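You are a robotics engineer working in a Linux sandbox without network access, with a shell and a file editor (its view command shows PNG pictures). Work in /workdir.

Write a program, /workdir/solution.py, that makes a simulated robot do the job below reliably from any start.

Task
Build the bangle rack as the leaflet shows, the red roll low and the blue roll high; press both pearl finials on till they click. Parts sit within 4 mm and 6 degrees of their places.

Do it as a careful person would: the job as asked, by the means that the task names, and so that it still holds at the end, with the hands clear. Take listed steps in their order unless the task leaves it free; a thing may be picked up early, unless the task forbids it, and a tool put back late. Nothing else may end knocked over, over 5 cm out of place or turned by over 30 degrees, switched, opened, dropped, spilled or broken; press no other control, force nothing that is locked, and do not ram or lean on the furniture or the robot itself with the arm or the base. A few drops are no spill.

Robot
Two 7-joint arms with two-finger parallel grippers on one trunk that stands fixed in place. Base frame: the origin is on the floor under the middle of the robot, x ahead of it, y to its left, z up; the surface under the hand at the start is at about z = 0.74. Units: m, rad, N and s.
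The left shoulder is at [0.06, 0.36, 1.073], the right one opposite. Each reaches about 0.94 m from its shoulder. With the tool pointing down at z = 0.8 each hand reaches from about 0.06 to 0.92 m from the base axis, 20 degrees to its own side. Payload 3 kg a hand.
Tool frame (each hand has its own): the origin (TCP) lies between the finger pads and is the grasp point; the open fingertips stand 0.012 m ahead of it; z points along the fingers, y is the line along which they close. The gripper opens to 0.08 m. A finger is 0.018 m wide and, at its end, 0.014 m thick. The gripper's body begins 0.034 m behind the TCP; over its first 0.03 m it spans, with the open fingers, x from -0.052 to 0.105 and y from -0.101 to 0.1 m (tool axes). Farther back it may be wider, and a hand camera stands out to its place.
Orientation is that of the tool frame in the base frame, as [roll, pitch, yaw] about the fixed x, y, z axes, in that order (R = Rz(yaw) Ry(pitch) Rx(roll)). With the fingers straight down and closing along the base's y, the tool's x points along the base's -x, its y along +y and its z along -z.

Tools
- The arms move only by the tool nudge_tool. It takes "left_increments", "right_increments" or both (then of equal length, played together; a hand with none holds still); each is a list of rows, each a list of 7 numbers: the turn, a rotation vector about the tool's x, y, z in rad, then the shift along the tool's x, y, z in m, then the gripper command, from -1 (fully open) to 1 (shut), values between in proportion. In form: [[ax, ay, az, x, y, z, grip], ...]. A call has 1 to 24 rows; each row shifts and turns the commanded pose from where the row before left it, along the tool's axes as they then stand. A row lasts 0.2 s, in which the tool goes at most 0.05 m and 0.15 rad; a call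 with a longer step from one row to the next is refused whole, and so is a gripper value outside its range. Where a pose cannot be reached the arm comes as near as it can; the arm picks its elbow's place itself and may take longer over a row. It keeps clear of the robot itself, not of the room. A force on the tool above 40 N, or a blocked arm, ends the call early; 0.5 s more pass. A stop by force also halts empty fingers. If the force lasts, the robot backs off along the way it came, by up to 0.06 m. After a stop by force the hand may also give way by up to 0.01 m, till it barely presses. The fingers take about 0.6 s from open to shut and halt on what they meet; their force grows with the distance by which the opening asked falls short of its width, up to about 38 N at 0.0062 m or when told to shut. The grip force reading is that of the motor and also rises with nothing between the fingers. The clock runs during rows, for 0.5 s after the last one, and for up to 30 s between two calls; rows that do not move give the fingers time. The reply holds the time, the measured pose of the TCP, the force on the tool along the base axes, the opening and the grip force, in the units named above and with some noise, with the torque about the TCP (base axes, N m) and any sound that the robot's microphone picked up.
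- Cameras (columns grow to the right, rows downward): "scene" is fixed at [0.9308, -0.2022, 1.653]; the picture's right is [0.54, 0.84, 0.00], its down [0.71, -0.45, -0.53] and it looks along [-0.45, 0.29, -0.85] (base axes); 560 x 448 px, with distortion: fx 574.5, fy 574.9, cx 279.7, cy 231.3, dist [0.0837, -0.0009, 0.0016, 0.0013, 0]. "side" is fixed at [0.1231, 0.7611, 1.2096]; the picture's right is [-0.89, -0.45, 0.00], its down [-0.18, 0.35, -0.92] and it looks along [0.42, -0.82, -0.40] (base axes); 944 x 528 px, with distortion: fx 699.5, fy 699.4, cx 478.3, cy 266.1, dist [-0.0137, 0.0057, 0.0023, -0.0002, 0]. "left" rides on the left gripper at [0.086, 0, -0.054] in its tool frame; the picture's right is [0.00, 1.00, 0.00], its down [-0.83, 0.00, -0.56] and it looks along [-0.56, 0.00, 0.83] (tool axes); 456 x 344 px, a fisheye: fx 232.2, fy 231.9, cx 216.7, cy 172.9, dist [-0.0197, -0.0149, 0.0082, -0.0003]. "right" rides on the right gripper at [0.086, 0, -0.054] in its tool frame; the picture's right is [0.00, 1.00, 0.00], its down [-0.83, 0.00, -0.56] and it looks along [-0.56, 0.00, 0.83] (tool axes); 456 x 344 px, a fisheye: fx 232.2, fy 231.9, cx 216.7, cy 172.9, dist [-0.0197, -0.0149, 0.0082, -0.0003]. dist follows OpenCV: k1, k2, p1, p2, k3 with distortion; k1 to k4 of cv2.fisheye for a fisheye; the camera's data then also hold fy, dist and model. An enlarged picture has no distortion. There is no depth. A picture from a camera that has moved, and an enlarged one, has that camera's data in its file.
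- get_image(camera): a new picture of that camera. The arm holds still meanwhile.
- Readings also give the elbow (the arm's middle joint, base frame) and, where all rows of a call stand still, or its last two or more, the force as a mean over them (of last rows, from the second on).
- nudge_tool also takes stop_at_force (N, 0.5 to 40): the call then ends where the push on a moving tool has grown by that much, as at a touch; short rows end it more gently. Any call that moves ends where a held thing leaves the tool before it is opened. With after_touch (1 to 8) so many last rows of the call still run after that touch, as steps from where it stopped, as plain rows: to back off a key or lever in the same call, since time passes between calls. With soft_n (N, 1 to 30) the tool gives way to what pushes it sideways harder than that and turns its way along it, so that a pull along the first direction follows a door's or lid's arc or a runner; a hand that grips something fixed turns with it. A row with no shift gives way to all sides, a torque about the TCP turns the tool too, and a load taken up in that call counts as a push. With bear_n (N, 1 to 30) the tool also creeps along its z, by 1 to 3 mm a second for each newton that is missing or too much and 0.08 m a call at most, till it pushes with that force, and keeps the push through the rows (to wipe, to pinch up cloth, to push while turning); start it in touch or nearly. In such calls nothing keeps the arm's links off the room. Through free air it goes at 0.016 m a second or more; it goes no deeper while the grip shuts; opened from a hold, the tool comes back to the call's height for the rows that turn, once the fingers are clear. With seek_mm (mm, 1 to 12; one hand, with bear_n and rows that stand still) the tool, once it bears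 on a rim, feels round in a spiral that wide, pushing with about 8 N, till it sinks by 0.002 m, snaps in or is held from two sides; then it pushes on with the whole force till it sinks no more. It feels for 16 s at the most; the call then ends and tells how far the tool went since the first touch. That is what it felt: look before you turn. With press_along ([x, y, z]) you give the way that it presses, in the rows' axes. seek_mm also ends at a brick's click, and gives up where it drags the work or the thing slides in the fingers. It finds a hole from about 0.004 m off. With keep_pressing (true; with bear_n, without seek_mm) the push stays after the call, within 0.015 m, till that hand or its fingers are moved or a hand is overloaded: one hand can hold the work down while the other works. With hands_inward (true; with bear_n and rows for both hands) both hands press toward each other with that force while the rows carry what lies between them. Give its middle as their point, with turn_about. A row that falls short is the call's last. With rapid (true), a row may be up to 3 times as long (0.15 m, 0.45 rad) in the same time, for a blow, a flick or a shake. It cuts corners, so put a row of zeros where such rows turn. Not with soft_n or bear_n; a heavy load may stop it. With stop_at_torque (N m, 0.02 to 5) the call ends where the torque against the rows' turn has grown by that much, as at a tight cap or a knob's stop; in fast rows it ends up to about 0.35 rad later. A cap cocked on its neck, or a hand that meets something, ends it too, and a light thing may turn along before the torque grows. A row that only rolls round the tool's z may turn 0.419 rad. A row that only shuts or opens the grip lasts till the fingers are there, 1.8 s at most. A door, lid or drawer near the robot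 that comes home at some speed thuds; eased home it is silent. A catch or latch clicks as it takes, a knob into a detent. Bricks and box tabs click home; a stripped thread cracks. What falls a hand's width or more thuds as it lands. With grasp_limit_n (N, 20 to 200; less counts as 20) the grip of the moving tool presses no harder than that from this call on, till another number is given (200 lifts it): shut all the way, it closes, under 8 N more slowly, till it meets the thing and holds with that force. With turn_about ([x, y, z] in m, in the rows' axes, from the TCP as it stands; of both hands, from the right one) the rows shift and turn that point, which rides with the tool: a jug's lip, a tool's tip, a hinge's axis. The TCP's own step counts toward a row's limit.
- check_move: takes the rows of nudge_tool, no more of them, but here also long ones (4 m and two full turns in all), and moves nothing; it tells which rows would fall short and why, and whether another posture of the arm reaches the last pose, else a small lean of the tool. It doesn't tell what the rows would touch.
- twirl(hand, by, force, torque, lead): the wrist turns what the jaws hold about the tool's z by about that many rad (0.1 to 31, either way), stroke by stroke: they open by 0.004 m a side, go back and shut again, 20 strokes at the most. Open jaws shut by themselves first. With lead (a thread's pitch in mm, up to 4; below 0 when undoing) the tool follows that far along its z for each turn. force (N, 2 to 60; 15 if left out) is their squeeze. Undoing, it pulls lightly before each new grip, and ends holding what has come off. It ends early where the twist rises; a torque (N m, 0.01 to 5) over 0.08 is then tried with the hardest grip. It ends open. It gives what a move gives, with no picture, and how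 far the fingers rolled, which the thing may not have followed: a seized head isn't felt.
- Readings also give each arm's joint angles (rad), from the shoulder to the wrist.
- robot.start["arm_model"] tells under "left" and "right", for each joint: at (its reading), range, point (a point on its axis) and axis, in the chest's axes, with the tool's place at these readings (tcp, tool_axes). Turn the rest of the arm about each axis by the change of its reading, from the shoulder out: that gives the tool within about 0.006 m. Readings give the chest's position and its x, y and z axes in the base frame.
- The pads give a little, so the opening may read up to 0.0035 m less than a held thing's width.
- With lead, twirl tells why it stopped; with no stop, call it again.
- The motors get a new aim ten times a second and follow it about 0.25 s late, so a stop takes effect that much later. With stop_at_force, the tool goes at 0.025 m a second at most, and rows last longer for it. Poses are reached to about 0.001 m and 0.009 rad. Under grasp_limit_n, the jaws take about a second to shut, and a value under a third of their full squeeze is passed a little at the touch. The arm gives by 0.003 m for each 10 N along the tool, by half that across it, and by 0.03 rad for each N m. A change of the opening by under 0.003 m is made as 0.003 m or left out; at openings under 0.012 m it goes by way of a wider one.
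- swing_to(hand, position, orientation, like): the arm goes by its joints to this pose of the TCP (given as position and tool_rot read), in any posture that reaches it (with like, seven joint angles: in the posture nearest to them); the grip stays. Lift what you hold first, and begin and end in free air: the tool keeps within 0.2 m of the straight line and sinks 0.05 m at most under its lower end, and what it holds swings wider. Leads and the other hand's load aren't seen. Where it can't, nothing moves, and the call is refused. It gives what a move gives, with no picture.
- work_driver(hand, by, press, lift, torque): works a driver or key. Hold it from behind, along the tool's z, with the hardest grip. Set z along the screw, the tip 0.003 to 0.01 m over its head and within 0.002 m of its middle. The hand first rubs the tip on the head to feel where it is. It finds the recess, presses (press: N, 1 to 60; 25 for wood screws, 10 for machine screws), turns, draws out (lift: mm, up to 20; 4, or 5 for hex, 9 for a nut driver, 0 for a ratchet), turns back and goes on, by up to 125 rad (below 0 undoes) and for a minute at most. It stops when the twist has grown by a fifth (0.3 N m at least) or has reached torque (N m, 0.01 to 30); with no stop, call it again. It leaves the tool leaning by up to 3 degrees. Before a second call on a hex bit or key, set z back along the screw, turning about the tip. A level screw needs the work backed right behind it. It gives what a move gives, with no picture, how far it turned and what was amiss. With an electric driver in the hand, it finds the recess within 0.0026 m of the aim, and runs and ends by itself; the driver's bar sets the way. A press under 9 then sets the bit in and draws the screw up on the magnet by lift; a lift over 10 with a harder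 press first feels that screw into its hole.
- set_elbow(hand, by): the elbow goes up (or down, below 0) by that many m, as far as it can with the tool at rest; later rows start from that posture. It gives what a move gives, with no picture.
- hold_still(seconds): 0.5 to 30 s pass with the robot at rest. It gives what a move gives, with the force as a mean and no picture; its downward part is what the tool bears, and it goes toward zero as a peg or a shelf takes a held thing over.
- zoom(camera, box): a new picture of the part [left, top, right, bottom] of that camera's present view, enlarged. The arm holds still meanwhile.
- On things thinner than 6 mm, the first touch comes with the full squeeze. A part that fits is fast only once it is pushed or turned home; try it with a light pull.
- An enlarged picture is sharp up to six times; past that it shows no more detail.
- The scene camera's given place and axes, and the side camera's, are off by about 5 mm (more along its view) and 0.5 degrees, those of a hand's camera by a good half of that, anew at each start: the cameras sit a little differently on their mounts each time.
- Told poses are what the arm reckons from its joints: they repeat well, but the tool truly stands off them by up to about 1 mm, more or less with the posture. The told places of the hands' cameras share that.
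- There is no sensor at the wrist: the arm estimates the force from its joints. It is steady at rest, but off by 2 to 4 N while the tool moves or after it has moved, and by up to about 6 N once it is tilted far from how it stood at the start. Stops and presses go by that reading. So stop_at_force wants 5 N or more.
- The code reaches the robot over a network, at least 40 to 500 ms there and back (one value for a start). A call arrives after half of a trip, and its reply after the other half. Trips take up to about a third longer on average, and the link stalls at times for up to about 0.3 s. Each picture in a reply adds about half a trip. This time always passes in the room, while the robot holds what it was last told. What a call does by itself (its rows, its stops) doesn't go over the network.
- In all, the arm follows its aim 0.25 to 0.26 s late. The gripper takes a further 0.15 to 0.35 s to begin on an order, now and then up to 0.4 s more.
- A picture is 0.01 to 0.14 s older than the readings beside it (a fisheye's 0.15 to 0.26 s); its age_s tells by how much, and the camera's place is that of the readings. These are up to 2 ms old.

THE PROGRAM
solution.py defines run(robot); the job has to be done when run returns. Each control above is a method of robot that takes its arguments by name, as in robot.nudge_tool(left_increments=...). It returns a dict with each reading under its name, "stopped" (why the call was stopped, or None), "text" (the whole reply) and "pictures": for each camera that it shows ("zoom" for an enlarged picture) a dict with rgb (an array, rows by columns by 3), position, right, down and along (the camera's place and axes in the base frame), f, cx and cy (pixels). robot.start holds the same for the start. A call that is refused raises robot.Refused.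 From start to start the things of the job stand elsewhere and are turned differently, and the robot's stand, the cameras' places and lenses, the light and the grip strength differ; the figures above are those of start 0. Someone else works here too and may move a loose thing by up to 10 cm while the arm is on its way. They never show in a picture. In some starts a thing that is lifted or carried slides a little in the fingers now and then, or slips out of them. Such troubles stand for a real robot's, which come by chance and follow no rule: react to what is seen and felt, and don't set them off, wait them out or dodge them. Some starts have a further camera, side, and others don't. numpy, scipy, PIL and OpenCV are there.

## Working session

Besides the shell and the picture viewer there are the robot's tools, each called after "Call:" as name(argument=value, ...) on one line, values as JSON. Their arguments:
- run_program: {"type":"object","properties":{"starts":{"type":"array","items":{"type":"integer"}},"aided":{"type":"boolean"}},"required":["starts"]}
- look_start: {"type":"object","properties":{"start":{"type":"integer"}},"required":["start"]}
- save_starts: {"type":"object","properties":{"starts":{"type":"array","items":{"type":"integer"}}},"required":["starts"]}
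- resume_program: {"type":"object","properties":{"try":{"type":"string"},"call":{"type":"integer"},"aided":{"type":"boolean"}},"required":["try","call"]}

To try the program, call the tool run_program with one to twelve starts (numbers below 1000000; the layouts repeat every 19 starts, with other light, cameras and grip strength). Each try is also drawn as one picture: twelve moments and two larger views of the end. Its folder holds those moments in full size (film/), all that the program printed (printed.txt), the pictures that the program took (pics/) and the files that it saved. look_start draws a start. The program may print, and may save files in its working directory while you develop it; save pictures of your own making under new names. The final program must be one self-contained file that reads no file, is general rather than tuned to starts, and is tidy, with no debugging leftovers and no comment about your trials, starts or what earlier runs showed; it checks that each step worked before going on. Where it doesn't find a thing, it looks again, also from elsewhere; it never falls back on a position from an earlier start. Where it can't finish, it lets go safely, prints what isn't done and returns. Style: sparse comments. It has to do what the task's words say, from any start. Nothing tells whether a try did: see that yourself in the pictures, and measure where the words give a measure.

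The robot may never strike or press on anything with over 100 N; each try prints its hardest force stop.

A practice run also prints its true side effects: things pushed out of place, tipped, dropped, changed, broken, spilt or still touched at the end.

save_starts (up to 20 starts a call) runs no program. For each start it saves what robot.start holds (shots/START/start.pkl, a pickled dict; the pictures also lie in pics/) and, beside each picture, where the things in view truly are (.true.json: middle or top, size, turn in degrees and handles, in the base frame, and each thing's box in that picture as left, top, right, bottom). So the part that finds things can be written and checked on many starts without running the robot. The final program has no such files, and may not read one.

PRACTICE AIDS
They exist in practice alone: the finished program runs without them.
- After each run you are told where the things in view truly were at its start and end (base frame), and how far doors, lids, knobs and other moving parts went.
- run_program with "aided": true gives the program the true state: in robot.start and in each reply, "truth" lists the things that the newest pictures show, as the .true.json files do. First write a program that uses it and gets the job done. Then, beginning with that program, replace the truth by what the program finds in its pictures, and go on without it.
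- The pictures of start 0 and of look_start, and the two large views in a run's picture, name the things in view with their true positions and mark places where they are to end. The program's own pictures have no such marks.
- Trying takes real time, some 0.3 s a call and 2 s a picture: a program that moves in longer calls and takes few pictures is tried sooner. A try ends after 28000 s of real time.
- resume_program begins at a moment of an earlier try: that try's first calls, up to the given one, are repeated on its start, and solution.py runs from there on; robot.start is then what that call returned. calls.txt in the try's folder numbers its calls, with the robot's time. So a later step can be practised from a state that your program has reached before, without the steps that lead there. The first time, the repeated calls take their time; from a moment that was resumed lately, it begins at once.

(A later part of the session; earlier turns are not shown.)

```bash
cd /workdir/dev; cat s1_geom.py s3_arm.py
```

```text
"""Builds the bangle rack: ends into the plinth, tie rail, red roll, blue roll, two finials.

Places are kept in the board's frame: origin on the work board under the plinth's middle,
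x away from the robot, y to its left, z up. Poses are 4 x 4 matrices.
"""
import copy
from itertools import islice, product

import cv2
import numpy as np
from scipy.ndimage import uniform_filter1d
from scipy.signal import fftconvolve
from scipy.spatial.transform import Rotation

MM = 1e-3
PI = np.pi
inv = np.linalg.inv
norm = np.linalg.norm

BOARD_HEIGHT = 0.752
TABLE = -12 * MM
PLINTH_TOP = 22 * MM
SLOT_Y = 75 * MM
TAB = 18 * MM
SEAT = PLINTH_TOP - TAB
PEG = np.array([60, 0, 141]) * MM
END_TOP = 133 * MM
RAIL_FLOOR = 99 * MM
RAIL_NOTCH = 14 * MM
ROLL_NOTCH = {'red': (-42 * MM, 78 * MM), 'blue': (42 * MM, 118 * MM)}
ROLL_R, ROLL_HALF, AXLE_R, AXLE_HALF = 15 * MM, 68 * MM, 5 * MM, 91 * MM
RIBS_R = 14.6 * MM
PEARL_R, PEARL_FLAT = 9 * MM, 7 * MM
TIP = 12 * MM
HIGH = 0.25
APPROACH = 0.03
SAG = 0.02


class Trouble(Exception):
    pass


class OutOfReach(Trouble):
    pass


# ---------------------------------------------------------------- geometry

def pose(p=(0, 0, 0), r=(0, 0, 0)):
    T = np.eye(4)
    T[:3, :3] = Rotation.from_rotvec(np.array(r, float)).as_matrix()
    T[:3, 3] = p
    return T


def pose6(x):
    return pose(x[:3], x[3:6])


def frame(axes, p):
    u, _, v = np.linalg.svd(np.array(axes, float).T)
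    T = np.eye(4)
    T[:3, :3], T[:3, 3] = u @ v, p
    return T


def placed(x, y, z=0.0, yaw=0.0):
    return pose((x, y, z), (0, 0, yaw))


def raised(T, dz):
    return pose((0, 0, dz)) @ T


def turn_of(T):
    return Rotation.from_matrix(T[:3, :3]).as_rotvec()


def apply(T, X):
    return np.asarray(X) @ T[:3, :3].T + T[:3, 3]


def unit(v):
    return v / np.maximum(norm(v, axis=-1, keepdims=True), 1e-12)


def wrap(a):
    return (a + PI) % (2 * PI) - PI


DOWN = pose(r=(0, PI, 0))


def hand_pose(p, yaw=0.0, lean=(0.0, 0.0)):
    """Fingers down, the camera looking along yaw; lean[1] < 0 points the fingers that way too."""
    return pose(p, (0, 0, yaw)) @ pose(r=(lean[0], lean[1], 0)) @ DOWN


class Boxes:
    """A set of oriented boxes."""

    def __init__(self, frames=(), halves=()):
        self.frames = np.array(frames, float).reshape(-1, 4, 4)
        self.halves = np.array(halves, float).reshape(-1, 3)

    @staticmethod
    def of(*spans):
        """From (x0, x1, y0, y1, z0, z1) in mm."""
        s = np.array(spans, float).reshape(-1, 3, 2) * MM
        return Boxes([pose(c) for c in s.mean(2)], np.abs(s[..., 1] - s[..., 0]) / 2)

    def __add__(self, other):
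        return Boxes(np.concatenate([self.frames, other.frames]), np.concatenate([self.halves, other.halves]))

    def at(self, T):
        return Boxes(T @ self.frames, self.halves)

    def local(self, X):
        return (X[None] - self.frames[:, None, :3, 3]) @ self.frames[:, :3, :3]

    def distance(self, X):
        if not len(self.halves):
            return np.full(len(X), 1.0)
        d = np.abs(self.local(X)) - self.halves[:, None]
        return (norm(np.maximum(d, 0), axis=2) + np.minimum(d.max(2), 0)).min(0)

    def hide(self, X, eye, shrink=0.6 * MM):
        if not len(self.halves):
            return np.zeros(len(X), bool)
        a = self.local(X)
        d = self.local(eye[None]) - a
        d[np.abs(d) < 1e-9] = 1e-9
        h = self.halves[:, None] - shrink
        t0, t1 = (-h - a) / d, (h - a) / d
        enter, leave = np.minimum(t0, t1).max(2), np.maximum(t0, t1).min(2)
        return ((enter < leave) & (leave > 0) & (enter < 1)).any(0)

    def gaps(self, other, most):
        """For each of these boxes, how far it is at least from the other set (by separating axes)."""
        gaps = np.full(len(self.halves), most)
        t = other.local(self.frames[:, :3, 3])
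        m, n = np.nonzero(norm(np.maximum(np.abs(t) - other.halves[:, None], 0), axis=2) < norm(self.halves, axis=1) + most)
        t, a, b = t[m, n], other.halves[m], self.halves[n]
        R = other.frames[m, :3, :3].transpose(0, 2, 1) @ self.frames[n, :3, :3]
        A = np.abs(R)
        gap = np.maximum((np.abs(t) - a - (A * b[:, None]).sum(2)).max(1),
                         (np.abs((R * t[..., None]).sum(1)) - b - (A * a[..., None]).sum(1)).max(1))
        for i, i1, i2 in ((0, 1, 2), (1, 2, 0), (2, 0, 1)):
            for j, j1, j2 in ((0, 1, 2), (1, 2, 0), (2, 0, 1)):
                apart = (np.abs(t[:, i2] * R[:, i1, j] - t[:, i1] * R[:, i2, j]) - a[:, i1] * A[:, i2, j]
                         - a[:, i2] * A[:, i1, j] - b[:, j1] * A[:, i, j2] - b[:, j2] * A[:, i, j1])
                length = np.sqrt(np.maximum(1 - R[:, i, j] ** 2, 1e-9))
                gap = np.where(length > 0.05, np.maximum(gap, apart / length), gap)
        np.minimum.at(gaps, n, gap)
        return gaps

    def lowest(self, poses):
        up = np.einsum('...i,bij->...bj', poses[..., 2, :], self.frames)
        return (up[..., 3] - (np.abs(up[..., :3]) * self.halves).sum(-1)).min(-1)

    def clearance(self, poses, other, most=0.02):
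        """The gap to the other set with these boxes at each of the poses."""
        flat = np.reshape(poses, (-1, 1, 4, 4))
        out = [np.zeros(0)]
        for i in range(0, len(flat), 200):
            part = flat[i:i + 200]
            moved = Boxes(part @ self.frames, np.tile(self.halves, (len(part), 1)))
            out.append(moved.gaps(other, most).reshape(len(part), -1).min(1))
        return np.concatenate(out).reshape(np.shape(poses)[:-2])


class Shape:
    """A solid with points along its edges, for fitting to pictures."""

    def __init__(self, edges, boxes, step=3.0):
        self.boxes = boxes
        rows = []
        for a, b, n1, n2 in edges:
            a, b = np.array(a, float), np.array(b, float)
            length = norm(b - a)
            if length < 4:
                continue
            spare = min(0.35, 2.0 / length)
            for t in np.linspace(spare, 1 - spare, max(2, int(length / step))):
                rows.append([(a + t * (b - a)) * MM, (b - a) / length, n1, n2])
        self.points, self.tangents, self.n1, self.n2 = np.array(rows, float).transpose(1, 0, 2)

    def outline(self, eye):
        return self.points, self.tangents

    def visible(self, eye):
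        v = unit(eye - self.points)
        f1, f2 = np.sum(v * self.n1, 1), np.sum(v * self.n2, 1)
        return (np.maximum(f1, f2) > 0.05) & ~self.boxes.hide(self.points, eye)


class Roll:
    """A thick cylinder on a thin axle, along x."""

    def __init__(self):
        half = ROLL_HALF / MM
        body = Boxes.of((-half, half, -15, 15, -6.2, 6.2))
        self.boxes = sum((body.at(pose(r=(k * PI / 4, 0, 0))) for k in range(4)), Boxes.of((-91, 91, -5, 5, -5, 5)))
        stub = np.linspace(ROLL_HALF + 3 * MM, AXLE_HALF - 2 * MM, 8)
        lines = [(x, RIBS_R) for x in np.linspace(-1, 1, 26) * (ROLL_HALF - 3 * MM)]
        lines += [(x, AXLE_R) for x in np.concatenate([stub, -stub])]
        self.lines = np.array([(x, r, s) for x, r in lines for s in (1, -1)])
        rims = (ROLL_HALF, RIBS_R, 32), (ROLL_HALF, AXLE_R, 20), (AXLE_HALF, AXLE_R, 20)
        self.rims = np.array([(s * x, r, a) for s in (1, -1) for x, r, n in rims for a in np.arange(n) * 2 * PI / n])
        self.points = self.outline(np.array([0, 0, 1.0]))[0][::3]

    def outline(self, eye):
        x, r, s = self.lines.T
        grazing = s * np.arccos(np.minimum(r / np.hypot(eye[1], eye[2]), 1))
        x, r, a = np.concatenate([np.stack([x, r, grazing], 1), self.rims]).T
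        a = a + np.arctan2(eye[2], eye[1])
        tangents = np.stack([0 * a, -np.sin(a), np.cos(a)], 1)
        tangents[:len(s)] = 1, 0, 0
        return np.stack([x, r * np.cos(a), r * np.sin(a)], 1), tangents

    def visible(self, eye):
        P = self.outline(eye)[0]
        v = eye - P
        side, cap = np.sum(v[:, 1:] * P[:, 1:], 1) > -1e-9, v[:, 0] * P[:, 0] > 0
        thick, root = norm(P[:, 1:], axis=1) > 2 * AXLE_R, np.isclose(np.abs(P[:, 0]), ROLL_HALF)
        seen = np.where(root, np.where(thick, side != cap, side & cap), side | cap)
        t = (np.sign(P[:, 0]) * ROLL_HALF - P[:, 0]) / (v[:, 0] + 1e-12)
        behind = ~thick & (t > 1e-6) & (norm((P + t[:, None] * v)[:, 1:], axis=1) < ROLL_R + MM)
        return seen & ~behind & ~(thick & root & cap & (np.abs(np.cross(P, eye)[:, 0]) < 7 * MM * norm(eye[1:])))


class Pearl:
    """A ball; its flat and its hole face along -z."""

    def __init__(self):
        cube = Boxes.of((-9, 9, -3.8, 3.8, -7, 9))
        self.boxes = sum((cube.at(placed(0, 0, 0, k * PI / 4)) for k in range(4)), Boxes())
        self.points = np.concatenate([np.eye(3), -np.eye(3)]) * PEARL_R

    def outline(self, eye):
        d = norm(eye)
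        u = unit(np.cross(eye, [0.61, 0.79, 0.03]))
        v = np.cross(eye / d, u)
        a = (np.arange(48) * PI / 24)[:, None]
        ring = np.cos(a) * u + np.sin(a) * v
        return eye * (PEARL_R / d) ** 2 + ring * PEARL_R * np.sqrt(1 - (PEARL_R / d) ** 2), np.cross(eye / d, ring)

    def visible(self, eye):
        return self.outline(eye)[0][:, 2] > -PEARL_FLAT


def plate_edges(corners, half):
    """Edges of a plate in the x-z plane; corners run anticlockwise."""
    c = np.array(corners, float)
    d = unit(np.roll(c, -1, 0) - c)
    out = np.stack([d[:, 1], 0 * d[:, 0], -d[:, 0]], 1)
    edges = []
    for i, (a, b) in enumerate(zip(c, np.roll(c, -1, 0))):
        edges += [((a[0], s * half, a[1]), (b[0], s * half, b[1]), out[i], (0, s, 0)) for s in (1, -1)]
        if d[i - 1, 0] * d[i, 1] - d[i - 1, 1] * d[i, 0] > 0.9:
            edges.append(((a[0], -half, a[1]), (a[0], half, a[1]), out[i - 1], out[i]))
    return edges


def rim_edges(cx, cy, hx, hy, z):
    c = [(cx - hx, cy - hy, z), (cx + hx, cy - hy, z), (cx + hx, cy + hy, z), (cx - hx, cy + hy, z)]
    return [(c[i - 1], c[i], (0, 0, 1), (0, 0, 1)) for i in range(4)]


def notch(x, half, top, floor, bevel=2):
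    return [(x + half + bevel, top), (x + half, top - np.sign(top - floor) * bevel), (x + half, floor),
            (x - half, floor), (x - half, top - np.sign(top - floor) * bevel), (x - half - bevel, top)]


PLINTH = Shape(rim_edges(0, 0, 70, 100, 22) + rim_edges(0, 75, 25.5, 4.5, 22) + rim_edges(0, -75, 25.5, 4.5, 22),
               Boxes.of((-70, 70, -100, 100, 0, 22)))
BOARD = Shape(rim_edges(0, 0, 140, 280, 0), Boxes.of((-140, 140, -280, 280, -12, 0)), step=8)
END = Shape(plate_edges([(-23, 0), (23, 0), (25, 2), (25, 18), (70, 18), (70, 133)]
                        + notch(42, 5.6, 133, 118) + [(20, 133), (20, 113)]
                        + notch(0, 2.5, 113, 99) + [(-20, 113), (-20, 93)]
                        + notch(-42, 5.6, 93, 78) + [(-56, 93), (-60, 89), (-60, 18), (-25, 18), (-25, 2)], 4),
            Boxes.of((-25, 25, -4, 4, 0, 20), (-60, 70, -4, 4, 18, 78), (-60, -47.6, -4, 4, 76, 93),
                     (-36.4, 70, -4, 4, 76, 93), (-20, 70, -4, 4, 91, 99), (-20, -2.5, -4, 4, 97, 113),
                     (2.5, 70, -4, 4, 97, 113), (20, 70, -4, 4, 111, 118), (20, 36.4, -4, 4, 116, 133),
                     (47.6, 70, -4, 4, 116, 133), (57.5, 62.5, -2.5, 2.5, 131, 141)))
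RAIL = Shape(plate_edges([(-95, 0)] + notch(-75, 4.5, 0, 14)[::-1] + notch(75, 4.5, 0, 14)[::-1]
                         + [(95, 0), (95, 28), (-95, 28)], 2),
             Boxes.of((-95, 95, -2, 2, 14, 28), (-70.5, 70.5, -2, 2, 0, 16), (-95, -79.5, -2, 2, 0, 16),
                      (79.5, 95, -2, 2, 0, 16)))
ROLL, PEARL = Roll(), Pearl()
FIXTURES = Boxes.of(*[span for s in (1, -1) for span in (
    (10, 70, s * 154.5, s * 166.5, 0, 18), (10, 70, s * 133.5, s * 145.5, 0, 18),
    (-120.5, -112.5, s * 28, s * 52, 0, 12), (-107.5, -99.5, s * 28, s * 52, 0, 12),
    *[(x - 5, x + 5, s * (y - 3), s * (y + 3), 0, 7) for x in (-30, 70) for y in (222, 248)],
    *[(x - 3.5, x + 3.5, s * (y - 3.5), s * (y + 3.5), 0, 13) for x, y in ((-74, 85), (74, 85), (-55, 104), (55, 104))],
    (-97, -93, s * 148, s * 152, 0, 5))])
LEAFLET = Boxes.of((-4, 30, -220, 220, -5, 335)).at(pose(r=(0, 0.62, 0))) + Boxes.of((0, 200, -215, 215, 0, 4))
GROUND = Boxes.of((-600, 600, -900, 900, -60, -12))


def gripper(width, camera=True):
    """The hand as boxes in the tool frame."""
    w = width / MM / 2
    fingers = [span for s in (1, -1) for span in
               ((-9, 9, s * w, s * (w + 14), -8, 12), (-10, 10, s * (w + 3), s * (w + 20), -16, -7),
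                (-10.5, 10.5, s * (w + 6), s * (w + 27), -36, -15))]
    mount = [(66, 106, -20, 20, -85, -34), (20, 80, -10, 10, -112, -62)] if camera else []
    return Boxes.of(*fingers, (-32, 32, -101, 101, -105, -34), (-53, -20, -24, 24, -90, -34),
                    (-55, 55, -55, 55, -290, -105), *mount)


# ---------------------------------------------------------------- arms

class Chain:
    """An arm's joints, for choosing postures."""

    def __init__(self, model, chest):
        self.rest = np.array(model['at'])
        self.low, self.high = np.array(model['range']).T + [[0.12], [-0.12]]
        self.points = apply(chest, model['point'])
        self.axes = unit(np.array(model['axis']) @ chest[:3, :3].T)
        self.tool = chest @ frame(model['tool_axes'], model['tcp'])

    def forward(self, q):
        turns = Rotation.from_rotvec(self.axes * (q - self.rest)[:, None]).as_matrix()
        T, step, points, axes = np.eye(4), np.eye(4), [], []
        for R, p, a in zip(turns, self.points, self.axes):
            points.append(T[:3, :3] @ p + T[:3, 3])
            axes.append(T[:3, :3] @ a)
            step[:3, :3], step[:3, 3] = R, p - R @ p
            T = T @ step
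        return T @ self.tool, np.array(points), np.array(axes)

    def spine(self, q):
        """Points along the arm, from its foot to the fingers."""
        tool, joints, _ = self.forward(q)
        corners = [joints[1] - (0, 0, 0.3), *joints[[1, 3, 5, 6]], tool[:3, 3]]
        return np.concatenate([np.linspace(a, b, 6) for a, b in zip(corners, corners[1:])])

    def solve(self, T, swivels=(0.0, 0.35, -0.35)):
        """Joint angles with the elbow up, or None."""
        out = T[:3, 3] - 0.15 * T[:3, 2] - self.points[0]
        if norm(out) > 0.85:
            return None
        free, middle = [0, 1, 3, 4, 5, 6], (self.low[6] + self.high[6]) / 2
        for swivel in swivels:
            q = np.array([np.arctan2(out[1], out[0]) * self.axes[0, 2], 0.2, swivel, 2.0, 0, 0.9, 0])
            now, _, axes = self.forward(q)
            q[6] = turn_of(T[:3, :3] @ now[:3, :3].T) @ axes[6]
            for _ in range(30):
                now, points, axes = self.forward(q)
                miss = np.concatenate([T[:3, 3] - now[:3, 3], 0.3 * turn_of(T[:3, :3] @ now[:3, :3].T)])
                if norm(miss) < 0.5 * MM:
                    break
                J = np.concatenate([np.cross(axes, now[:3, 3] - points), 0.3 * axes], 1)[free].T
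                step = J.T @ np.linalg.solve(J @ J.T + 2e-4 * np.eye(6), miss)
                q[free] += step / max(1, np.abs(step).max() / 0.5)
                q[6] = wrap(q[6] - middle) + middle
            if norm(miss) < 0.5 * MM and (q > self.low).all() and (q < self.high).all() and q[3] > 0.65 and abs(q[4]) < 1.6:
                return q
        return None


class Rig:
    """The link to the robot, with its newest readings."""

    def __init__(self, robot):
        self.robot = robot
        self.state = dict(robot.start)
        self.scene = Eye('scene', robot.start['pictures']['scene'])
        self.arms = [Arm(self, 'left', 1), Arm(self, 'right', -1)]
        self.settled = False
        self.sounds = []

    def call(self, control, **arguments):
        try:
            reply = getattr(self.robot, control)(**arguments)
        except self.robot.Refused as refusal:
            raise Trouble('%s was refused: %s' % (control, refusal))
        if 'left_position' in reply:
            self.state.update(reply)
        self.sounds += [line for line in reply['text'].splitlines() if line.startswith('heard')]
        return reply

    def settle(self, seconds=0.5):
        self.call('hold_still', seconds=seconds)
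        self.settled = True
        for arm in self.arms:
            arm.correct_aim()

    def picture(self, eye, box=None):
        if not self.settled:
            self.settle()
        if box is None:
            picture = self.call('get_image', camera=eye.name)['pictures'][eye.name]
        else:
            picture = self.call('zoom', camera=eye.name, box=[int(v) for v in box])['pictures']['zoom']
        hands, told = Boxes(), None
        for arm in self.arms:
            if arm.eye is eye:
                told = arm.told @ arm.camera_in_tool
            hands += gripper(arm.width, camera=arm.eye is not eye).at(arm.tool)
        return View(eye, picture, hands, told)

    def close_up(self, eye, camera, points, least):
        """An enlarged picture that holds the points; camera is the eye's present pose."""
        q = lens(eye.first, apply(inv(camera), np.reshape(points, (-1, 3))))
        size = np.array(eye.first['rgb'].shape[1::-1])
        middle = np.clip((q.min(0) + q.max(0)) / 2, least / 2, size - least / 2)
        half = np.maximum((q.max(0) - q.min(0)) / 2 + 3, least / 2)
        return self.picture(eye, [*np.maximum(middle - half, 0), *np.minimum(middle + half, size)])


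class Arm:
    def __init__(self, rig, name, side):
        self.rig, self.name, self.side = rig, name, side
        self.eye = Eye(name, rig.state['pictures'][name])
        self.aim, self.doubt, self.in_air = None, None, False
        self.lose_aim()
        self.camera_in_tool = inv(self.told) @ told_pose(self.eye.first)
        self.chain = Chain(rig.state['arm_model'][name], frame(rig.state['chest axes'], rig.state['chest position']))
        self.rest = hand_pose((0.42, 0.38 * side, BOARD_HEIGHT + 0.33))
        self.spine_at_rest = self.chain.spine(self.chain.solve(self.rest))
        self.squeeze = -1.0
        self.parked = False

    def read(self, what):
        return self.rig.state[self.name + '_' + what]

    @property
    def told(self):
        T = np.eye(4)
        T[:3, :3], T[:3, 3] = Rotation.from_euler('xyz', self.read('tool_rot')).as_matrix(), self.read('position')
        return T

    @property
    def tool(self):
        return inv(self.eye.board) @ self.told

    @property
    def goal(self):
        return inv(self.eye.board) @ self.aim

    @property
    def width(self):
        return self.read('width')

    @property
    def force(self):
        return np.array(self.read('contact_force'))

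    def sight(self):
        """How an error of the whole commanded path shows at the tool."""
        H = np.eye(6)
        H[:3, 3:] = np.cross(np.eye(3), self.aim[:3, 3]).T
        return H

    def lose_aim(self):
        self.aim = self.told
        back = inv(self.sight())
        self.doubt = back @ np.diag([1.5 * MM] * 3 + [0.006] * 3) ** 2 @ back.T
        self.in_air = False

    def correct_aim(self):
        """The robot does not tell its commanded pose, so it is filtered from the readings at rest."""
        if not self.in_air or self.astray():
            return
        self.in_air = False
        H = self.sight()
        off = np.concatenate([self.told[:3, 3] - self.aim[:3, 3], turn_of(self.told @ inv(self.aim))])
        gain = self.doubt @ H.T @ inv(H @ self.doubt @ H.T + np.diag([0.5 * MM] * 3 + [0.004] * 3) ** 2)
        self.aim = pose6(gain @ off) @ self.aim
        self.doubt = self.doubt - gain @ H @ self.doubt + np.diag([0.05 * MM] * 3 + [1e-4] * 3) ** 2

    def camera_at(self, T):
        return T @ self.camera_in_tool @ self.eye.mount

    def viewpoint(self, target, yaw, elevation, distance, aside=0.0):
        """The hand's pose from which its camera looks along yaw and down at the target."""
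        ray = np.array([np.cos(yaw) * np.cos(elevation), np.sin(yaw) * np.cos(elevation), -np.sin(elevation)])
        T = hand_pose((0, 0, 0), yaw + aside, (0, max(elevation - 1.05, 0) + min(elevation - 0.7, 0)))
        return pose(target - distance * ray - self.camera_at(T)[:3, 3]) @ T

    def look(self, points=None, least=60):
        if points is None:
            return self.rig.picture(self.eye)
        return self.rig.close_up(self.eye, self.camera_at(self.tool), points, least)

    def coordinates(self, T):
        """Place, yaw and lean of a pose, with the yaw counted within the wrist's range."""
        M = T @ inv(DOWN)
        q = Rotation.from_matrix(M[:3, :3]).as_quat()
        yaw = 2 * np.arctan2(q[2], q[3])
        lean = turn_of(placed(0, 0, 0, -yaw) @ M)[:2]
        middle = self.easy_yaw(T[:3, 3])
        return np.array([*T[:3, 3], middle + wrap(yaw - middle), *lean])

    def easy_yaw(self, p):
        out = p - apply(inv(self.eye.board), self.chain.points[0])
        return np.arctan2(out[1], out[0]) - 0.8 * self.side

    def twist(self, T):
        return abs(self.coordinates(T)[3] - self.easy_yaw(T[:3, 3]))

    def path(self, start, targets, step, turn):
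        poses = []
        a = self.coordinates(start)
        for target in targets:
            b = self.coordinates(target)
            n = int(max(1, np.ceil(norm(b[:3] - a[:3]) / step), np.ceil(norm(b[3:] - a[3:]) / turn)))
            poses += [hand_pose(c[:3], c[3], c[4:]) for c in np.linspace(a, b, n + 1)[1:]]
            a = b
        return poses

    def rows(self, poses):
        steps = [inv(a) @ b for a, b in zip([self.goal] + poses, poses)]
        return [[float(v) for v in (*turn_of(s), *s[:3, 3], self.squeeze)] for s in steps]

    def posture(self, T):
        return self.chain.solve(self.eye.board @ T)

    def swing(self, T):
        """By the joints to a pose high over the work, which also brings the elbow back up."""
        q, aim = self.posture(T), self.eye.board @ T
        if q is None:
            return self.go(T)
        self.rig.settled = self.parked = False
        try:
            reply = self.rig.call('swing_to', hand=self.name, position=aim[:3, 3].tolist(), like=q.tolist(),
                                  orientation=Rotation.from_matrix(aim[:3, :3]).as_euler('xyz').tolist())
        except Trouble:
            return self.go(T)
        self.lose_aim()
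        if reply['stopped']:
            raise Trouble('the %s arm was stopped: %s' % (self.name, reply['stopped']))

    def send(self, rows, **options):
        self.rig.settled = self.parked = False
        return self.rig.call('nudge_tool', **{self.name + '_increments': rows}, **options)

    def move(self, *targets, step=0.035, turn=0.14, **options):
        """Through the targets; gives the reason if the move was stopped."""
        poses = self.path(self.goal, targets, step, turn)
        for i in range(0, len(poses), 24):
            part = poses[i:i + 24]
            reply = self.send(self.rows(part), **options)
            self.in_air = False
            if reply['stopped']:
                self.stopped_on([self.aim] + [self.eye.board @ T for T in part], reply['stopped'])
                return reply['stopped']
            self.aim = self.eye.board @ part[-1]
        return None

    def stopped_on(self, poses, reason):
        line = poses[-1][:3, 3] - poses[0][:3, 3]
        straight = norm(turn_of(inv(poses[0]) @ poses[-1])) < 0.02 and norm(line) > MM
        if straight and "row's line" in reason:
            line = unit(line)
            self.aim = pose(line * (line @ (self.told[:3, 3] - self.aim[:3, 3]))) @ self.aim
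            self.doubt[:3, :3] += np.outer(line, line) * MM ** 2
            if not self.astray():
                return
        self.lose_aim()

    def astray(self):
        off = inv(self.aim) @ self.told
        return norm(off[:3, 3]) > 3 * MM or norm(turn_of(off)) > 0.025

    def go(self, *targets, **options):
        """A move through free air that has to arrive."""
        for _ in range(3):
            stop = self.move(*targets, **options)
            if stop:
                raise Trouble('the %s hand was stopped: %s' % (self.name, stop))
            self.in_air = True
            if self.astray():
                self.rig.settle()
            if not self.astray():
                return
            self.lose_aim()
            targets = targets[-1:]
        raise OutOfReach('the %s hand does not reach its aim' % self.name)

    def touch(self, T, force):
        """Slowly toward a pose; tells whether something stopped the hand."""
        return self.move(T, step=2.5 * MM, stop_at_force=force) is not None

    def jaws(self, width, **options):
        self.squeeze = float(np.clip(1 - width / 0.04, -1, 1))
        self.send([[0.0] * 6 + [self.squeeze]], **options)
        return self.width

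    def seek(self, force, radius):
        """Presses down and feels round for the hole."""
        self.send([[0.0] * 6 + [self.squeeze]] * 2, bear_n=force, seek_mm=radius / MM,
                  press_along=(-self.tool[2, :3]).tolist())
        self.lose_aim()

    def rise(self):
        if self.goal[2, 3] < HIGH - 5 * MM:
            self.go(raised(self.goal, HIGH - self.goal[2, 3]))

    def park(self):
        if not self.parked:
            self.rise()
            self.swing(inv(self.eye.board) @ self.rest)
            self.parked = True

    def calibrate(self):
        """Finds the camera's mount and the board's place from several sides of the plinth."""
        views = []
        for x, y, z, yaw, lean in ((0, 0.06, 0.2, 0, 0), (0, -0.06, 0.2, 0, 0), (-0.03, 0, 0.21, -3.0, 0),
                                   (-0.03, 0, 0.2, -1.5, 0), (0, 0.1, 0.21, -1.5, -0.5)):
            self.go(hand_pose((x, y * self.side, z), yaw * self.side, (0, lean)))
            if not views:
                grid = np.arange(-0.05, 0.05, 0.002)
                score, shift = match_board(self.look(), grid, grid, np.radians([-3, 0, 3]))
                if score < 0.5:
                    raise Trouble('the plinth is not where the scene camera saw it')
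                self.eye.board = self.eye.board @ shift
            views.append(self.look(PLINTH.points * [1.15, 1.1, 1]))
        self.fit_mount(views, 0.01, 9 * MM)
        self.jaws(0)
        spot = hand_pose((0, 0, PLINTH_TOP + TIP), -PI / 2 * self.side)
        self.go(raised(spot, 0.19), raised(spot, 0.03))
        if not self.touch(raised(spot, -0.025), 6):
            raise Trouble('the %s hand does not feel the plinth' % self.name)
        self.rig.settle()
        rise = pose((0, 0, self.tool[2, 3] - spot[2, 3] + 0.3 * MM * max(0.0, self.force[2])))
        self.go(raised(spot, 0.19))
        self.eye.board = self.eye.board @ rise
        self.eye.mount = inv(self.camera_in_tool) @ inv(rise) @ self.camera_in_tool @ self.eye.mount
        return self.fit_mount(views, 0.02 * MM, 2 * MM)

    def fit_mount(self, views, height_doubt, reach):
        board = self.eye.board
        now = np.concatenate([np.zeros(6), self.eye.mount[:3, 3], turn_of(self.eye.mount)])
        terms = [(v, PLINTH, lambda x, C=inv(v.told) @ board: inv(pose6(x[6:])) @ C @ pose6(x[:6]), Boxes())
                 for v in views]
        fit = Fit(terms, [.01, .01, height_doubt, .0007, .0007, .03] + [.004] * 3 + [.007] * 3, reaches_from(reach), now)
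        if fit.share < 0.6:
            raise Trouble('the %s camera does not make out the plinth' % self.name)
        self.eye.board, self.eye.mount = board @ pose6(fit.x[:6]), pose6(fit.x[6:])
        return fit
```

```bash
cd /workdir/dev; cat s2_see.py s2b_find.py
```

```text
# ---------------------------------------------------------------- pictures

class Eye:
    """A camera: the error of its mount, and the board's pose in the base frame as it reckons it."""

    def __init__(self, name, picture):
        self.name = name
        self.first = picture
        self.mount = np.eye(4)
        self.board = np.eye(4)


def told_pose(picture):
    return frame([picture[k] for k in ('right', 'down', 'along')], picture['position'])


def lens(picture, c):
    """Pixels of points given in the camera's axes."""
    k = picture.get('dist')
    if k is not None and picture.get('model') == 'fisheye':
        r = np.hypot(c[..., 0], c[..., 1]) + 1e-12
        t = np.minimum(np.arctan2(r, c[..., 2]), 1.5)
        g = t * (1 + t ** 2 * (k[0] + t ** 2 * (k[1] + t ** 2 * (k[2] + t ** 2 * k[3])))) / r
        x, y = c[..., 0] * g, c[..., 1] * g
    else:
        z = np.maximum(c[..., 2], 1e-4)
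        x, y = c[..., 0] / z, c[..., 1] / z
        if k is not None:
            r2 = np.minimum(x * x + y * y, 2.0)
            g = 1 + r2 * (k[0] + r2 * (k[1] + r2 * k[4]))
            x, y = (x * g + 2 * k[2] * x * y + k[3] * (r2 + 2 * x * x),
                    y * g + k[2] * (r2 + 2 * y * y) + 2 * k[3] * x * y)
    return np.stack([picture['f'] * x + picture['cx'], picture.get('fy', picture['f']) * y + picture['cy']], -1)


class View:
    def __init__(self, eye, picture, hands=None, told=None):
        self.eye, self.picture = eye, picture
        self.hands = hands or Boxes()
        self.told = told_pose(picture) if told is None else told
        self.rgb = np.asarray(picture['rgb'])[..., :3].astype(np.float32)
        self.soft = cv2.GaussianBlur(self.rgb, (0, 0), 0.8)
        self.size = np.array(self.rgb.shape[1::-1])

    @property
    def camera(self):
        return inv(self.eye.board) @ self.told @ self.eye.mount

    @property
    def place(self):
        return self.camera[:3, 3]

    def project(self, X):
        return lens(self.picture, apply(inv(self.camera), X))

    def inside(self, q, margin=3):
        return (q >= margin).all(-1) & (q <= self.size - 1 - margin).all(-1)

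    def clear(self, X, blockers):
        return self.inside(self.project(X)) & ~blockers.hide(X, self.place) & ~self.hands.hide(X, self.place, -2 * MM)

    def scale(self, X):
        """Pixels per metre at X."""
        c = apply(inv(self.camera), X)
        return self.picture['f'] / (norm(c, axis=-1) if self.picture.get('model') == 'fisheye' else c[..., 2])

    def sample(self, q, image=None):
        q = q.astype(np.float32)
        return cv2.remap(self.soft if image is None else image, q[..., 0], q[..., 1], cv2.INTER_LINEAR,
                         borderMode=cv2.BORDER_REPLICATE)

    def plan(self, xs, ys, z):
        """The picture laid out on a level plane (rows along x), and where it holds something."""
        X = np.stack(np.broadcast_arrays(xs[:, None], ys[None], z), -1)
        q = self.project(X)
        return self.sample(q, self.rgb), self.inside(q, 1)


def edge_search(view, q, normal, reach):
    """Offsets from q along the normals to the strongest edge nearby, and which of them are clear."""
    s = np.arange(-np.ceil(reach) - 1, np.ceil(reach) + 1.01, 0.5)
    tangent = normal[:, ::-1] * [1, -1]
    line = q[:, None] + s[None, :, None] * normal[:, None]
    profile = sum(view.sample(line + k * tangent[:, None]) for k in (-2, -1, 0, 1, 2)) / 5
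    slope = (profile[:, 2:] - profile[:, :-2]) / (profile.mean(1, keepdims=True) + 25)
    grey = slope.mean(2, keepdims=True)
    g = norm(grey + 2 * (slope - grey), axis=2)
    s = s[1:-1]
    peak = (g[:, 1:-1] >= g[:, :-2]) & (g[:, 1:-1] >= g[:, 2:])
    worth = np.where(peak, np.sqrt(g[:, 1:-1]) * np.exp(-0.5 * (s[1:-1] / reach) ** 2), 0)
    k = worth.argmax(1) + 1
    i = np.arange(len(q))
    a, b, c = g[i, k - 1], g[i, k], g[i, k + 1]
    clear = peak[i, k - 1] & (b > 0.03)
    return s[k] + np.where(clear, 0.25 * (a - c) / np.minimum(a - 2 * b + c, -1e-6), 0), clear


class Fit:
    """Moves x till the shapes' edges lie on the pictures' edges.

    terms: (view, shape, between, blockers); between(x) is the shape's pose in the camera's axes.
    """

    def __init__(self, terms, sigma, reaches, start=None):
        sigma = np.array(sigma, float)
        x = np.zeros(len(sigma)) if start is None else np.array(start, float)
        for reach in reaches:
            found = [self.measure(term, x, reach) for term in terms]
            self.count = sum(f[0] for f in found)
            found = [f[1:] for f in found if len(f) > 1]
            if not found:
                self.x, self.share, self.spread = x, 0.0, sigma
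                return
            soft = np.concatenate([np.maximum(reach * 0.3, 0.5 / f[5]) for f in found])
            for _ in range(3):
                r = self.misses(found, x)
                J = np.stack([(self.misses(found, x + d) - r) / 1e-5 for d in np.eye(len(x)) * 1e-5], 1)
                w = 0.1 / (soft ** 2 + r ** 2)
                H = J.T @ (J * w[:, None]) + np.diag(sigma ** -2)
                x = x - np.linalg.solve(H, J.T @ (w * r) + x / sigma ** 2)
        self.x = x
        self.spread = np.sqrt(np.diag(inv(H)))
        self.rest = self.misses(found, x)
        near = np.concatenate([np.maximum(0.4 * MM, 0.9 / f[5]) for f in found])
        self.share = np.sum(np.abs(self.rest) < near) / max(self.count, 1)

    @staticmethod
    def measure(term, x, reach):
        view, shape, between, blockers = term
        T = between(x)
        eye = inv(T)[:3, 3]
        P, tangents = shape.outline(eye)
        c = apply(T, P)
        q = lens(view.picture, c)
        along = lens(view.picture, apply(T, P + tangents * MM)) - q
        camera = view.camera
        scale = view.picture['f'] / np.maximum(c[:, 2], 0.01)
        seen = shape.visible(eye) & view.inside(q, 5) & (c[:, 2] > 0.02) & (norm(along, axis=1) > 0.15 * MM * scale)
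        i = np.flatnonzero(seen)
        world = apply(camera, c[i])
        i = i[~(blockers.hide(world, camera[:3, 3]) | view.hands.hide(world, camera[:3, 3], -1.5 * MM))]
        if len(i) < 3:
            return (len(i),)
        normal = unit(along[i])[:, ::-1] * [1, -1]
        offset, clear = edge_search(view, q[i], normal, max(1.5, reach * np.median(scale[i])))
        hit = q[i] + offset[:, None] * normal
        return len(i), view, shape, between, i[clear], (hit[clear], normal[clear]), scale[i][clear]

    @staticmethod
    def misses(found, x):
        out = []
        for view, shape, between, i, (hit, normal), scale in found:
            T = between(x)
            P = shape.outline(inv(T)[:3, 3])[0][i]
            out.append(np.sum((lens(view.picture, apply(T, P)) - hit) * normal, 1) / scale)
        return np.concatenate(out)


def reaches_from(first):
    steps = [first]
    while steps[-1] > 0.7 * MM:
        steps.append(steps[-1] * 0.65)
    return [first] + steps + steps[-1:]


def fit_group(views, things, about, sigma, reach, blockers, start=None):
    """One small motion about a frame that brings (shape, pose) things onto the pictures."""
    terms = [(v, shape, lambda x, C=inv(v.camera) @ about, B=inv(about) @ T: C @ pose6(x) @ B, blockers)
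             for v in views for shape, T in things]
    fit = Fit(terms, sigma, reaches_from(reach), start)
    fit.motion = about @ pose6(fit.x) @ inv(about)
    return fit


def fit_part(views, shape, guess, sigma, reach, blockers, pivot=(0, 0, 0), start=None):
    """The pose of one part near a guess; sigma is in the part's axes, turns are about the pivot."""
    fit = fit_group(views, [(shape, guess)], guess @ pose(pivot), sigma, reach, blockers, start)
    fit.pose = fit.motion @ guess
    return fit


def tints(rgb):
    log = np.log(rgb + 8)
    return np.stack([log[..., 0] - log[..., 2], log[..., 0] - log[..., 1]], -1).astype(np.float32)


def match_board(view, xs, ys, yaws):
    """Best (score, pose) of the board by its colours, among middles on the grid xs, ys."""
    step = xs[1] - xs[0]
    n = int(0.2 / step)
    pad = np.arange(-n, n + 1) * step
    wide = [np.concatenate([v[0] + pad[:n], v, v[-1] + pad[n + 1:]]) for v in (xs, ys)]
    plan, there = view.plan(wide[0], wide[1], 0.6 * PLINTH_TOP)
    image = np.clip(tints(plan), -0.5, 1.3)
    image[~there] = np.median(image[there], 0) if there.any() else 0
    best = (-1.0, np.eye(4))
    for yaw in yaws:
        u = pad[:, None] * np.cos(yaw) + pad[None] * np.sin(yaw)
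        v = -pad[:, None] * np.sin(yaw) + pad[None] * np.cos(yaw)
        model = np.zeros(u.shape + (2,), np.float32)
        model[np.abs(u) > 0.14] = 0.5, 0.18
        model[(np.abs(u) < 0.07) & (np.abs(v) < 0.1)] = 0.8, 0.5
        model[(np.abs(u + 0.11) < 0.004) & (np.abs(v) < 0.095)] = 0.2, 0.6
        mask = ((np.abs(u) < 0.155) & (np.abs(v) < 0.128)).astype(np.float32)
        score = np.nan_to_num(cv2.matchTemplate(image, model, cv2.TM_CCOEFF_NORMED, mask=mask), posinf=0, neginf=0)
        i, j = np.unravel_index(score.argmax(), score.shape)
        if score[i, j] > best[0]:
            best = (score[i, j], placed(xs[i], ys[j], 0, yaw))
    return best


# ---------------------------------------------------------------- finding things

def surface_at(p):
    x, y = abs(p[0]), abs(p[1])
    return PLINTH_TOP if x < 0.07 and y < 0.1 else 0.0 if x < 0.14 and y < 0.28 else TABLE


def landing(eye, through, height):
    """Where a ray first passes that high over the plinth, the board or the table."""
    for z in (PLINTH_TOP, 0.0, TABLE):
        p = eye + (through - eye) * (z + height - eye[2]) / (through[2] - eye[2])
        if surface_at(p) >= z:
            return p


def pale_spots(view, blockers):
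    """Places that may be finials, as (strength, point), the likeliest first."""
    xs, ys = np.arange(-0.36, 0.36, 0.002), np.arange(-0.62, 0.62, 0.002)
    plan, there = view.plan(xs, ys, 2 * MM)
    light = np.log(plan[..., 2] + 0.3 * plan[..., 1] + 15)
    soft = cv2.GaussianBlur(light, (0, 0), 1.0)
    round_about = [np.roll(soft, (round(7 * np.cos(a)), round(7 * np.sin(a))), (0, 1)) for a in np.arange(12) * PI / 6]
    round_about = np.sort(round_about, 0)
    strength = (cv2.GaussianBlur(light, (0, 0), 1.8) - (round_about[8] + round_about[10]) / 2) * there
    i, j = np.nonzero((strength == cv2.dilate(strength, np.ones((11, 11)))) & (strength > 0.03))
    points = np.reshape([landing(view.place, np.array([x, y, 2 * MM]), 8 * MM) for x, y in zip(xs[i], ys[j])], (-1, 3))
    free = view.clear(points, blockers) & (view.scale(points) > 330) & (blockers.distance(points) > 5 * MM)
    return sorted(zip(strength[i, j][free], points[free]), key=lambda spot: -spot[0])


def likely_spots(views, blockers):
    """The pale spots of all views, ranked by how well the views that see them agree."""
    spots = [pale_spots(view, blockers) for view in views]
    ranked = []
    for _, p in [spot for found in spots for spot in found[:8]]:
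        strengths = [max([s for s, q in found if norm(q - p) < 0.016], default=0) for view, found in zip(views, spots)
                     if view.clear(p[None], blockers)[0] and view.scale(p) > 330]
        ranked.append((sum(strengths) / (len(strengths) + 0.7), p))
    best = []
    for strength, p in sorted(ranked, key=lambda r: -r[0]):
        if strength > 0.055 and all(norm(p - q) > 0.02 for q in best):
            best.append(p)
    return best


def find_ball(view, near, reach, blockers):
    """The fit of a finial within reach of a point, or None."""
    ray = unit(near - view.place)
    u = unit(np.cross(ray, [0.61, 0.79, 0.03]))
    v = np.cross(ray, u)
    step = 0.4 * MM
    grid = np.arange(-reach - 11 * MM, reach + 11 * MM, step)
    q = view.project(near + grid[:, None, None] * u + grid[None, :, None] * v)
    patch = cv2.GaussianBlur(np.log(view.sample(q) + 15), (0, 0), 1.0)
    slope = np.gradient(patch, axis=0) + 1j * np.gradient(patch, axis=1)
    slope *= view.inside(q)[..., None]
    size = np.sqrt((np.abs(slope) ** 2).mean(2)) + 0.008
    k = np.arange(-27, 28) * step
    at = k[:, None] + 1j * k[None]
    ring = np.exp(-0.5 * ((np.abs(at) - PEARL_R) / (0.4 * MM)) ** 2)
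    out = np.exp(-1j * np.angle(at))
    score = (0.7 * fftconvolve((slope ** 2).mean(2) / size ** 2, ring * out ** 2, 'valid')
             + 0.3 * fftconvolve(slope[..., 2] / size, ring * out, 'valid')).real / ring.sum()
    i, j = np.unravel_index(score.argmax(), score.shape)
    guess = frame([u, v, ray], near + grid[i + 27] * u + grid[j + 27] * v)
    fit = fit_part([view], PEARL, guess, [0.002, 0.002, 0.008, 1e-6, 1e-6, 1e-6], 0.8 * MM, blockers)
    fit.score, fit.middle = score[i, j], fit.pose[:3, 3]
    return fit


def meeting(sightings):
    """The point nearest to the rays of (view, middle) sightings, and how far they pass from it."""
    A, b = np.zeros((3, 3)), np.zeros(3)
    for view, middle in sightings:
        ray = unit(middle - view.place)
        weight = (np.eye(3) - 0.995 * np.outer(ray, ray)) / norm(middle - view.place) ** 2
        A, b = A + weight, b + weight @ middle
    p = np.linalg.solve(A, b)
    return p, max(norm(np.cross(p - middle, unit(middle - view.place))) for view, middle in sightings)


def find_hole(sightings, blockers):
    """The way a finial's hole faces and how plainly it shows, as a dark spot or as a cut in the outline."""
    n = np.arange(4000) + 0.5
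    z, a = 1 - n / 2000, n * PI * (3 - np.sqrt(5))
    ways = np.stack([np.sqrt(1 - z * z) * np.cos(a), np.sqrt(1 - z * z) * np.sin(a), z], 1)
    a, t = (np.arange(12) * PI / 6)[:, None], np.linspace(-4, 4, 9)[:, None]
    score = np.zeros(len(ways))
    for view, middle in sightings:
        eye, light = unit(view.place - middle), np.log(view.soft + 10)
        facing = (ways @ eye)[:, None, None]
        across = unit(np.cross(ways, eye))[:, None]
        out, ring = np.cross(eye, across), np.cos(a) * across + np.sin(a) * np.cross(ways[:, None], across)

        def at(offset):
            return view.sample(view.project(middle + offset * MM), light)

        inner, mid, outer = [at(ways[:, None] * depth + ring * r).mean(2) for depth, r in ((6.3, 1), (6.3, 2.2), (7, 4.8))]
        dark = np.sort(outer, 1)[:, :6].mean(1) - (inner.mean(1) + 2 * mid.mean(1)) / 3
        flat = 7 * np.sqrt(1 - facing ** 2) + np.abs(facing) * np.sqrt(5.4 ** 2 - t ** 2)
        cut, whole = [norm(at(across * t + out * (r + 0.4)) - at(across * t + out * (r - 0.4)), axis=2).mean(1)
                      for r in (flat, np.sqrt(81 - t ** 2))]
        face_on, side_on = [view.inside(view.project(X)) & ~blockers.hide(X, view.place, -2 * MM)
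                            for X in (middle + ways * PEARL_FLAT, middle + out[:, 0] * PEARL_R)]
        score += face_on * np.clip(facing.ravel() * 5 - 1, 0, 1) * np.clip(dark / 0.25, -0.3, 2)
        score += side_on * np.clip(4 - 10 * np.abs(facing.ravel()), 0, 1) * np.clip(
            (cut - whole) / (np.median(whole) + 0.05), -1, 1)
    return ways[score.argmax()], score.max()


def find_leaflet(views, blockers):
    """The pose of the leaflet's lower edge, where pale paper begins on the wooden table."""
    xs, ys = np.arange(0.1, 0.4, 0.002), np.arange(-0.5, 0.5, 0.01)
    X = np.stack(np.broadcast_arrays(xs[:, None], ys[None], TABLE), -1)
    total, count = 0, 0
    for view in views:
        tint = np.clip(tints(view.plan(xs, ys, TABLE)[0])[..., 0], -0.1, 0.7)
        seen = view.clear(X.reshape(-1, 3), blockers).reshape(tint.shape)
        step = cv2.blur(np.roll(tint, 3, 0) - np.roll(tint, -3, 0), (1, 3))
        seen &= np.roll(seen, 4, 0) & np.roll(seen, -4, 0)
        total, count = total + np.clip(step, -0.1, 0.25) * seen, count + seen
    step = total / (count + 0.3)
    best = (-1.0, None)
    for yaw in np.radians(np.arange(-30, 30.1, 1.0)):
        shift = np.round(-np.tan(yaw) * ys / 0.002).astype(int)
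        sheared = np.take_along_axis(step, np.clip(np.arange(len(xs))[:, None] + shift, 0, len(xs) - 1), 0)
        score = uniform_filter1d(sheared, int(round(42 * np.cos(yaw))), 1, mode='constant')
        i, j = np.unravel_index(score.argmax(), score.shape)
        if score[i, j] > best[0]:
            best = score[i, j], placed(xs[i] - np.tan(yaw) * ys[j], ys[j], TABLE, yaw)
    return best


def coloured(rgb, colour):
    r, g, b = np.moveaxis(rgb + 4, -1, 0)
    if colour == 'red':
        return (r > 2.8 * g) & (r > 2.5 * b) & (r > 35)
    return (b > 1.9 * r) & (b > 1.25 * g) & (b > 30)


def flattened(view, colour):
    """The view with the roll's ribs and shading painted over."""
    flat = copy.copy(view)
    mask = cv2.morphologyEx(coloured(view.soft, colour).astype(np.uint8), cv2.MORPH_CLOSE, np.ones((3, 3)))
    paint = (220, 0, 0) if colour == 'red' else (0, 30, 220)
    flat.soft = cv2.GaussianBlur(np.where(mask[..., None] > 0, np.float32(paint), view.rgb), (0, 0), 0.8)
    return flat


def roll_patch(view, colour, near=None):
    """A first guess at a lying roll from its colour: (area, pose), or None."""
    xs, ys = np.arange(-0.36, 0.36, 0.002), np.arange(-0.62, 0.62, 0.002)
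    plan, there = view.plan(xs, ys, ROLL_R)
    mask = cv2.morphologyEx((coloured(plan, colour) & there).astype(np.uint8), cv2.MORPH_CLOSE, np.ones((3, 3)))
    count, labels = cv2.connectedComponents(cv2.morphologyEx(mask, cv2.MORPH_OPEN, np.ones((5, 5))))
    found = []
    for k in range(1, count):
        i, j = np.nonzero(labels == k)
        (x, y), sides, angle = cv2.minAreaRect(np.stack([xs[i], ys[j]], 1).astype(np.float32) / MM)
        if 60 < max(sides) < 200 and 12 < min(sides) < 55 and (near is None or norm(near[:2] - (x * MM, y * MM)) < 0.2):
            yaw = np.radians(angle + 90 * (sides[1] > sides[0]))
            middle = landing(view.place, np.array([x, y, 15.0]) * MM, ROLL_R)
            found.append((len(i) * 4 * MM ** 2, placed(*middle, yaw)))
    return max(found, key=lambda f: f[0], default=None)
```

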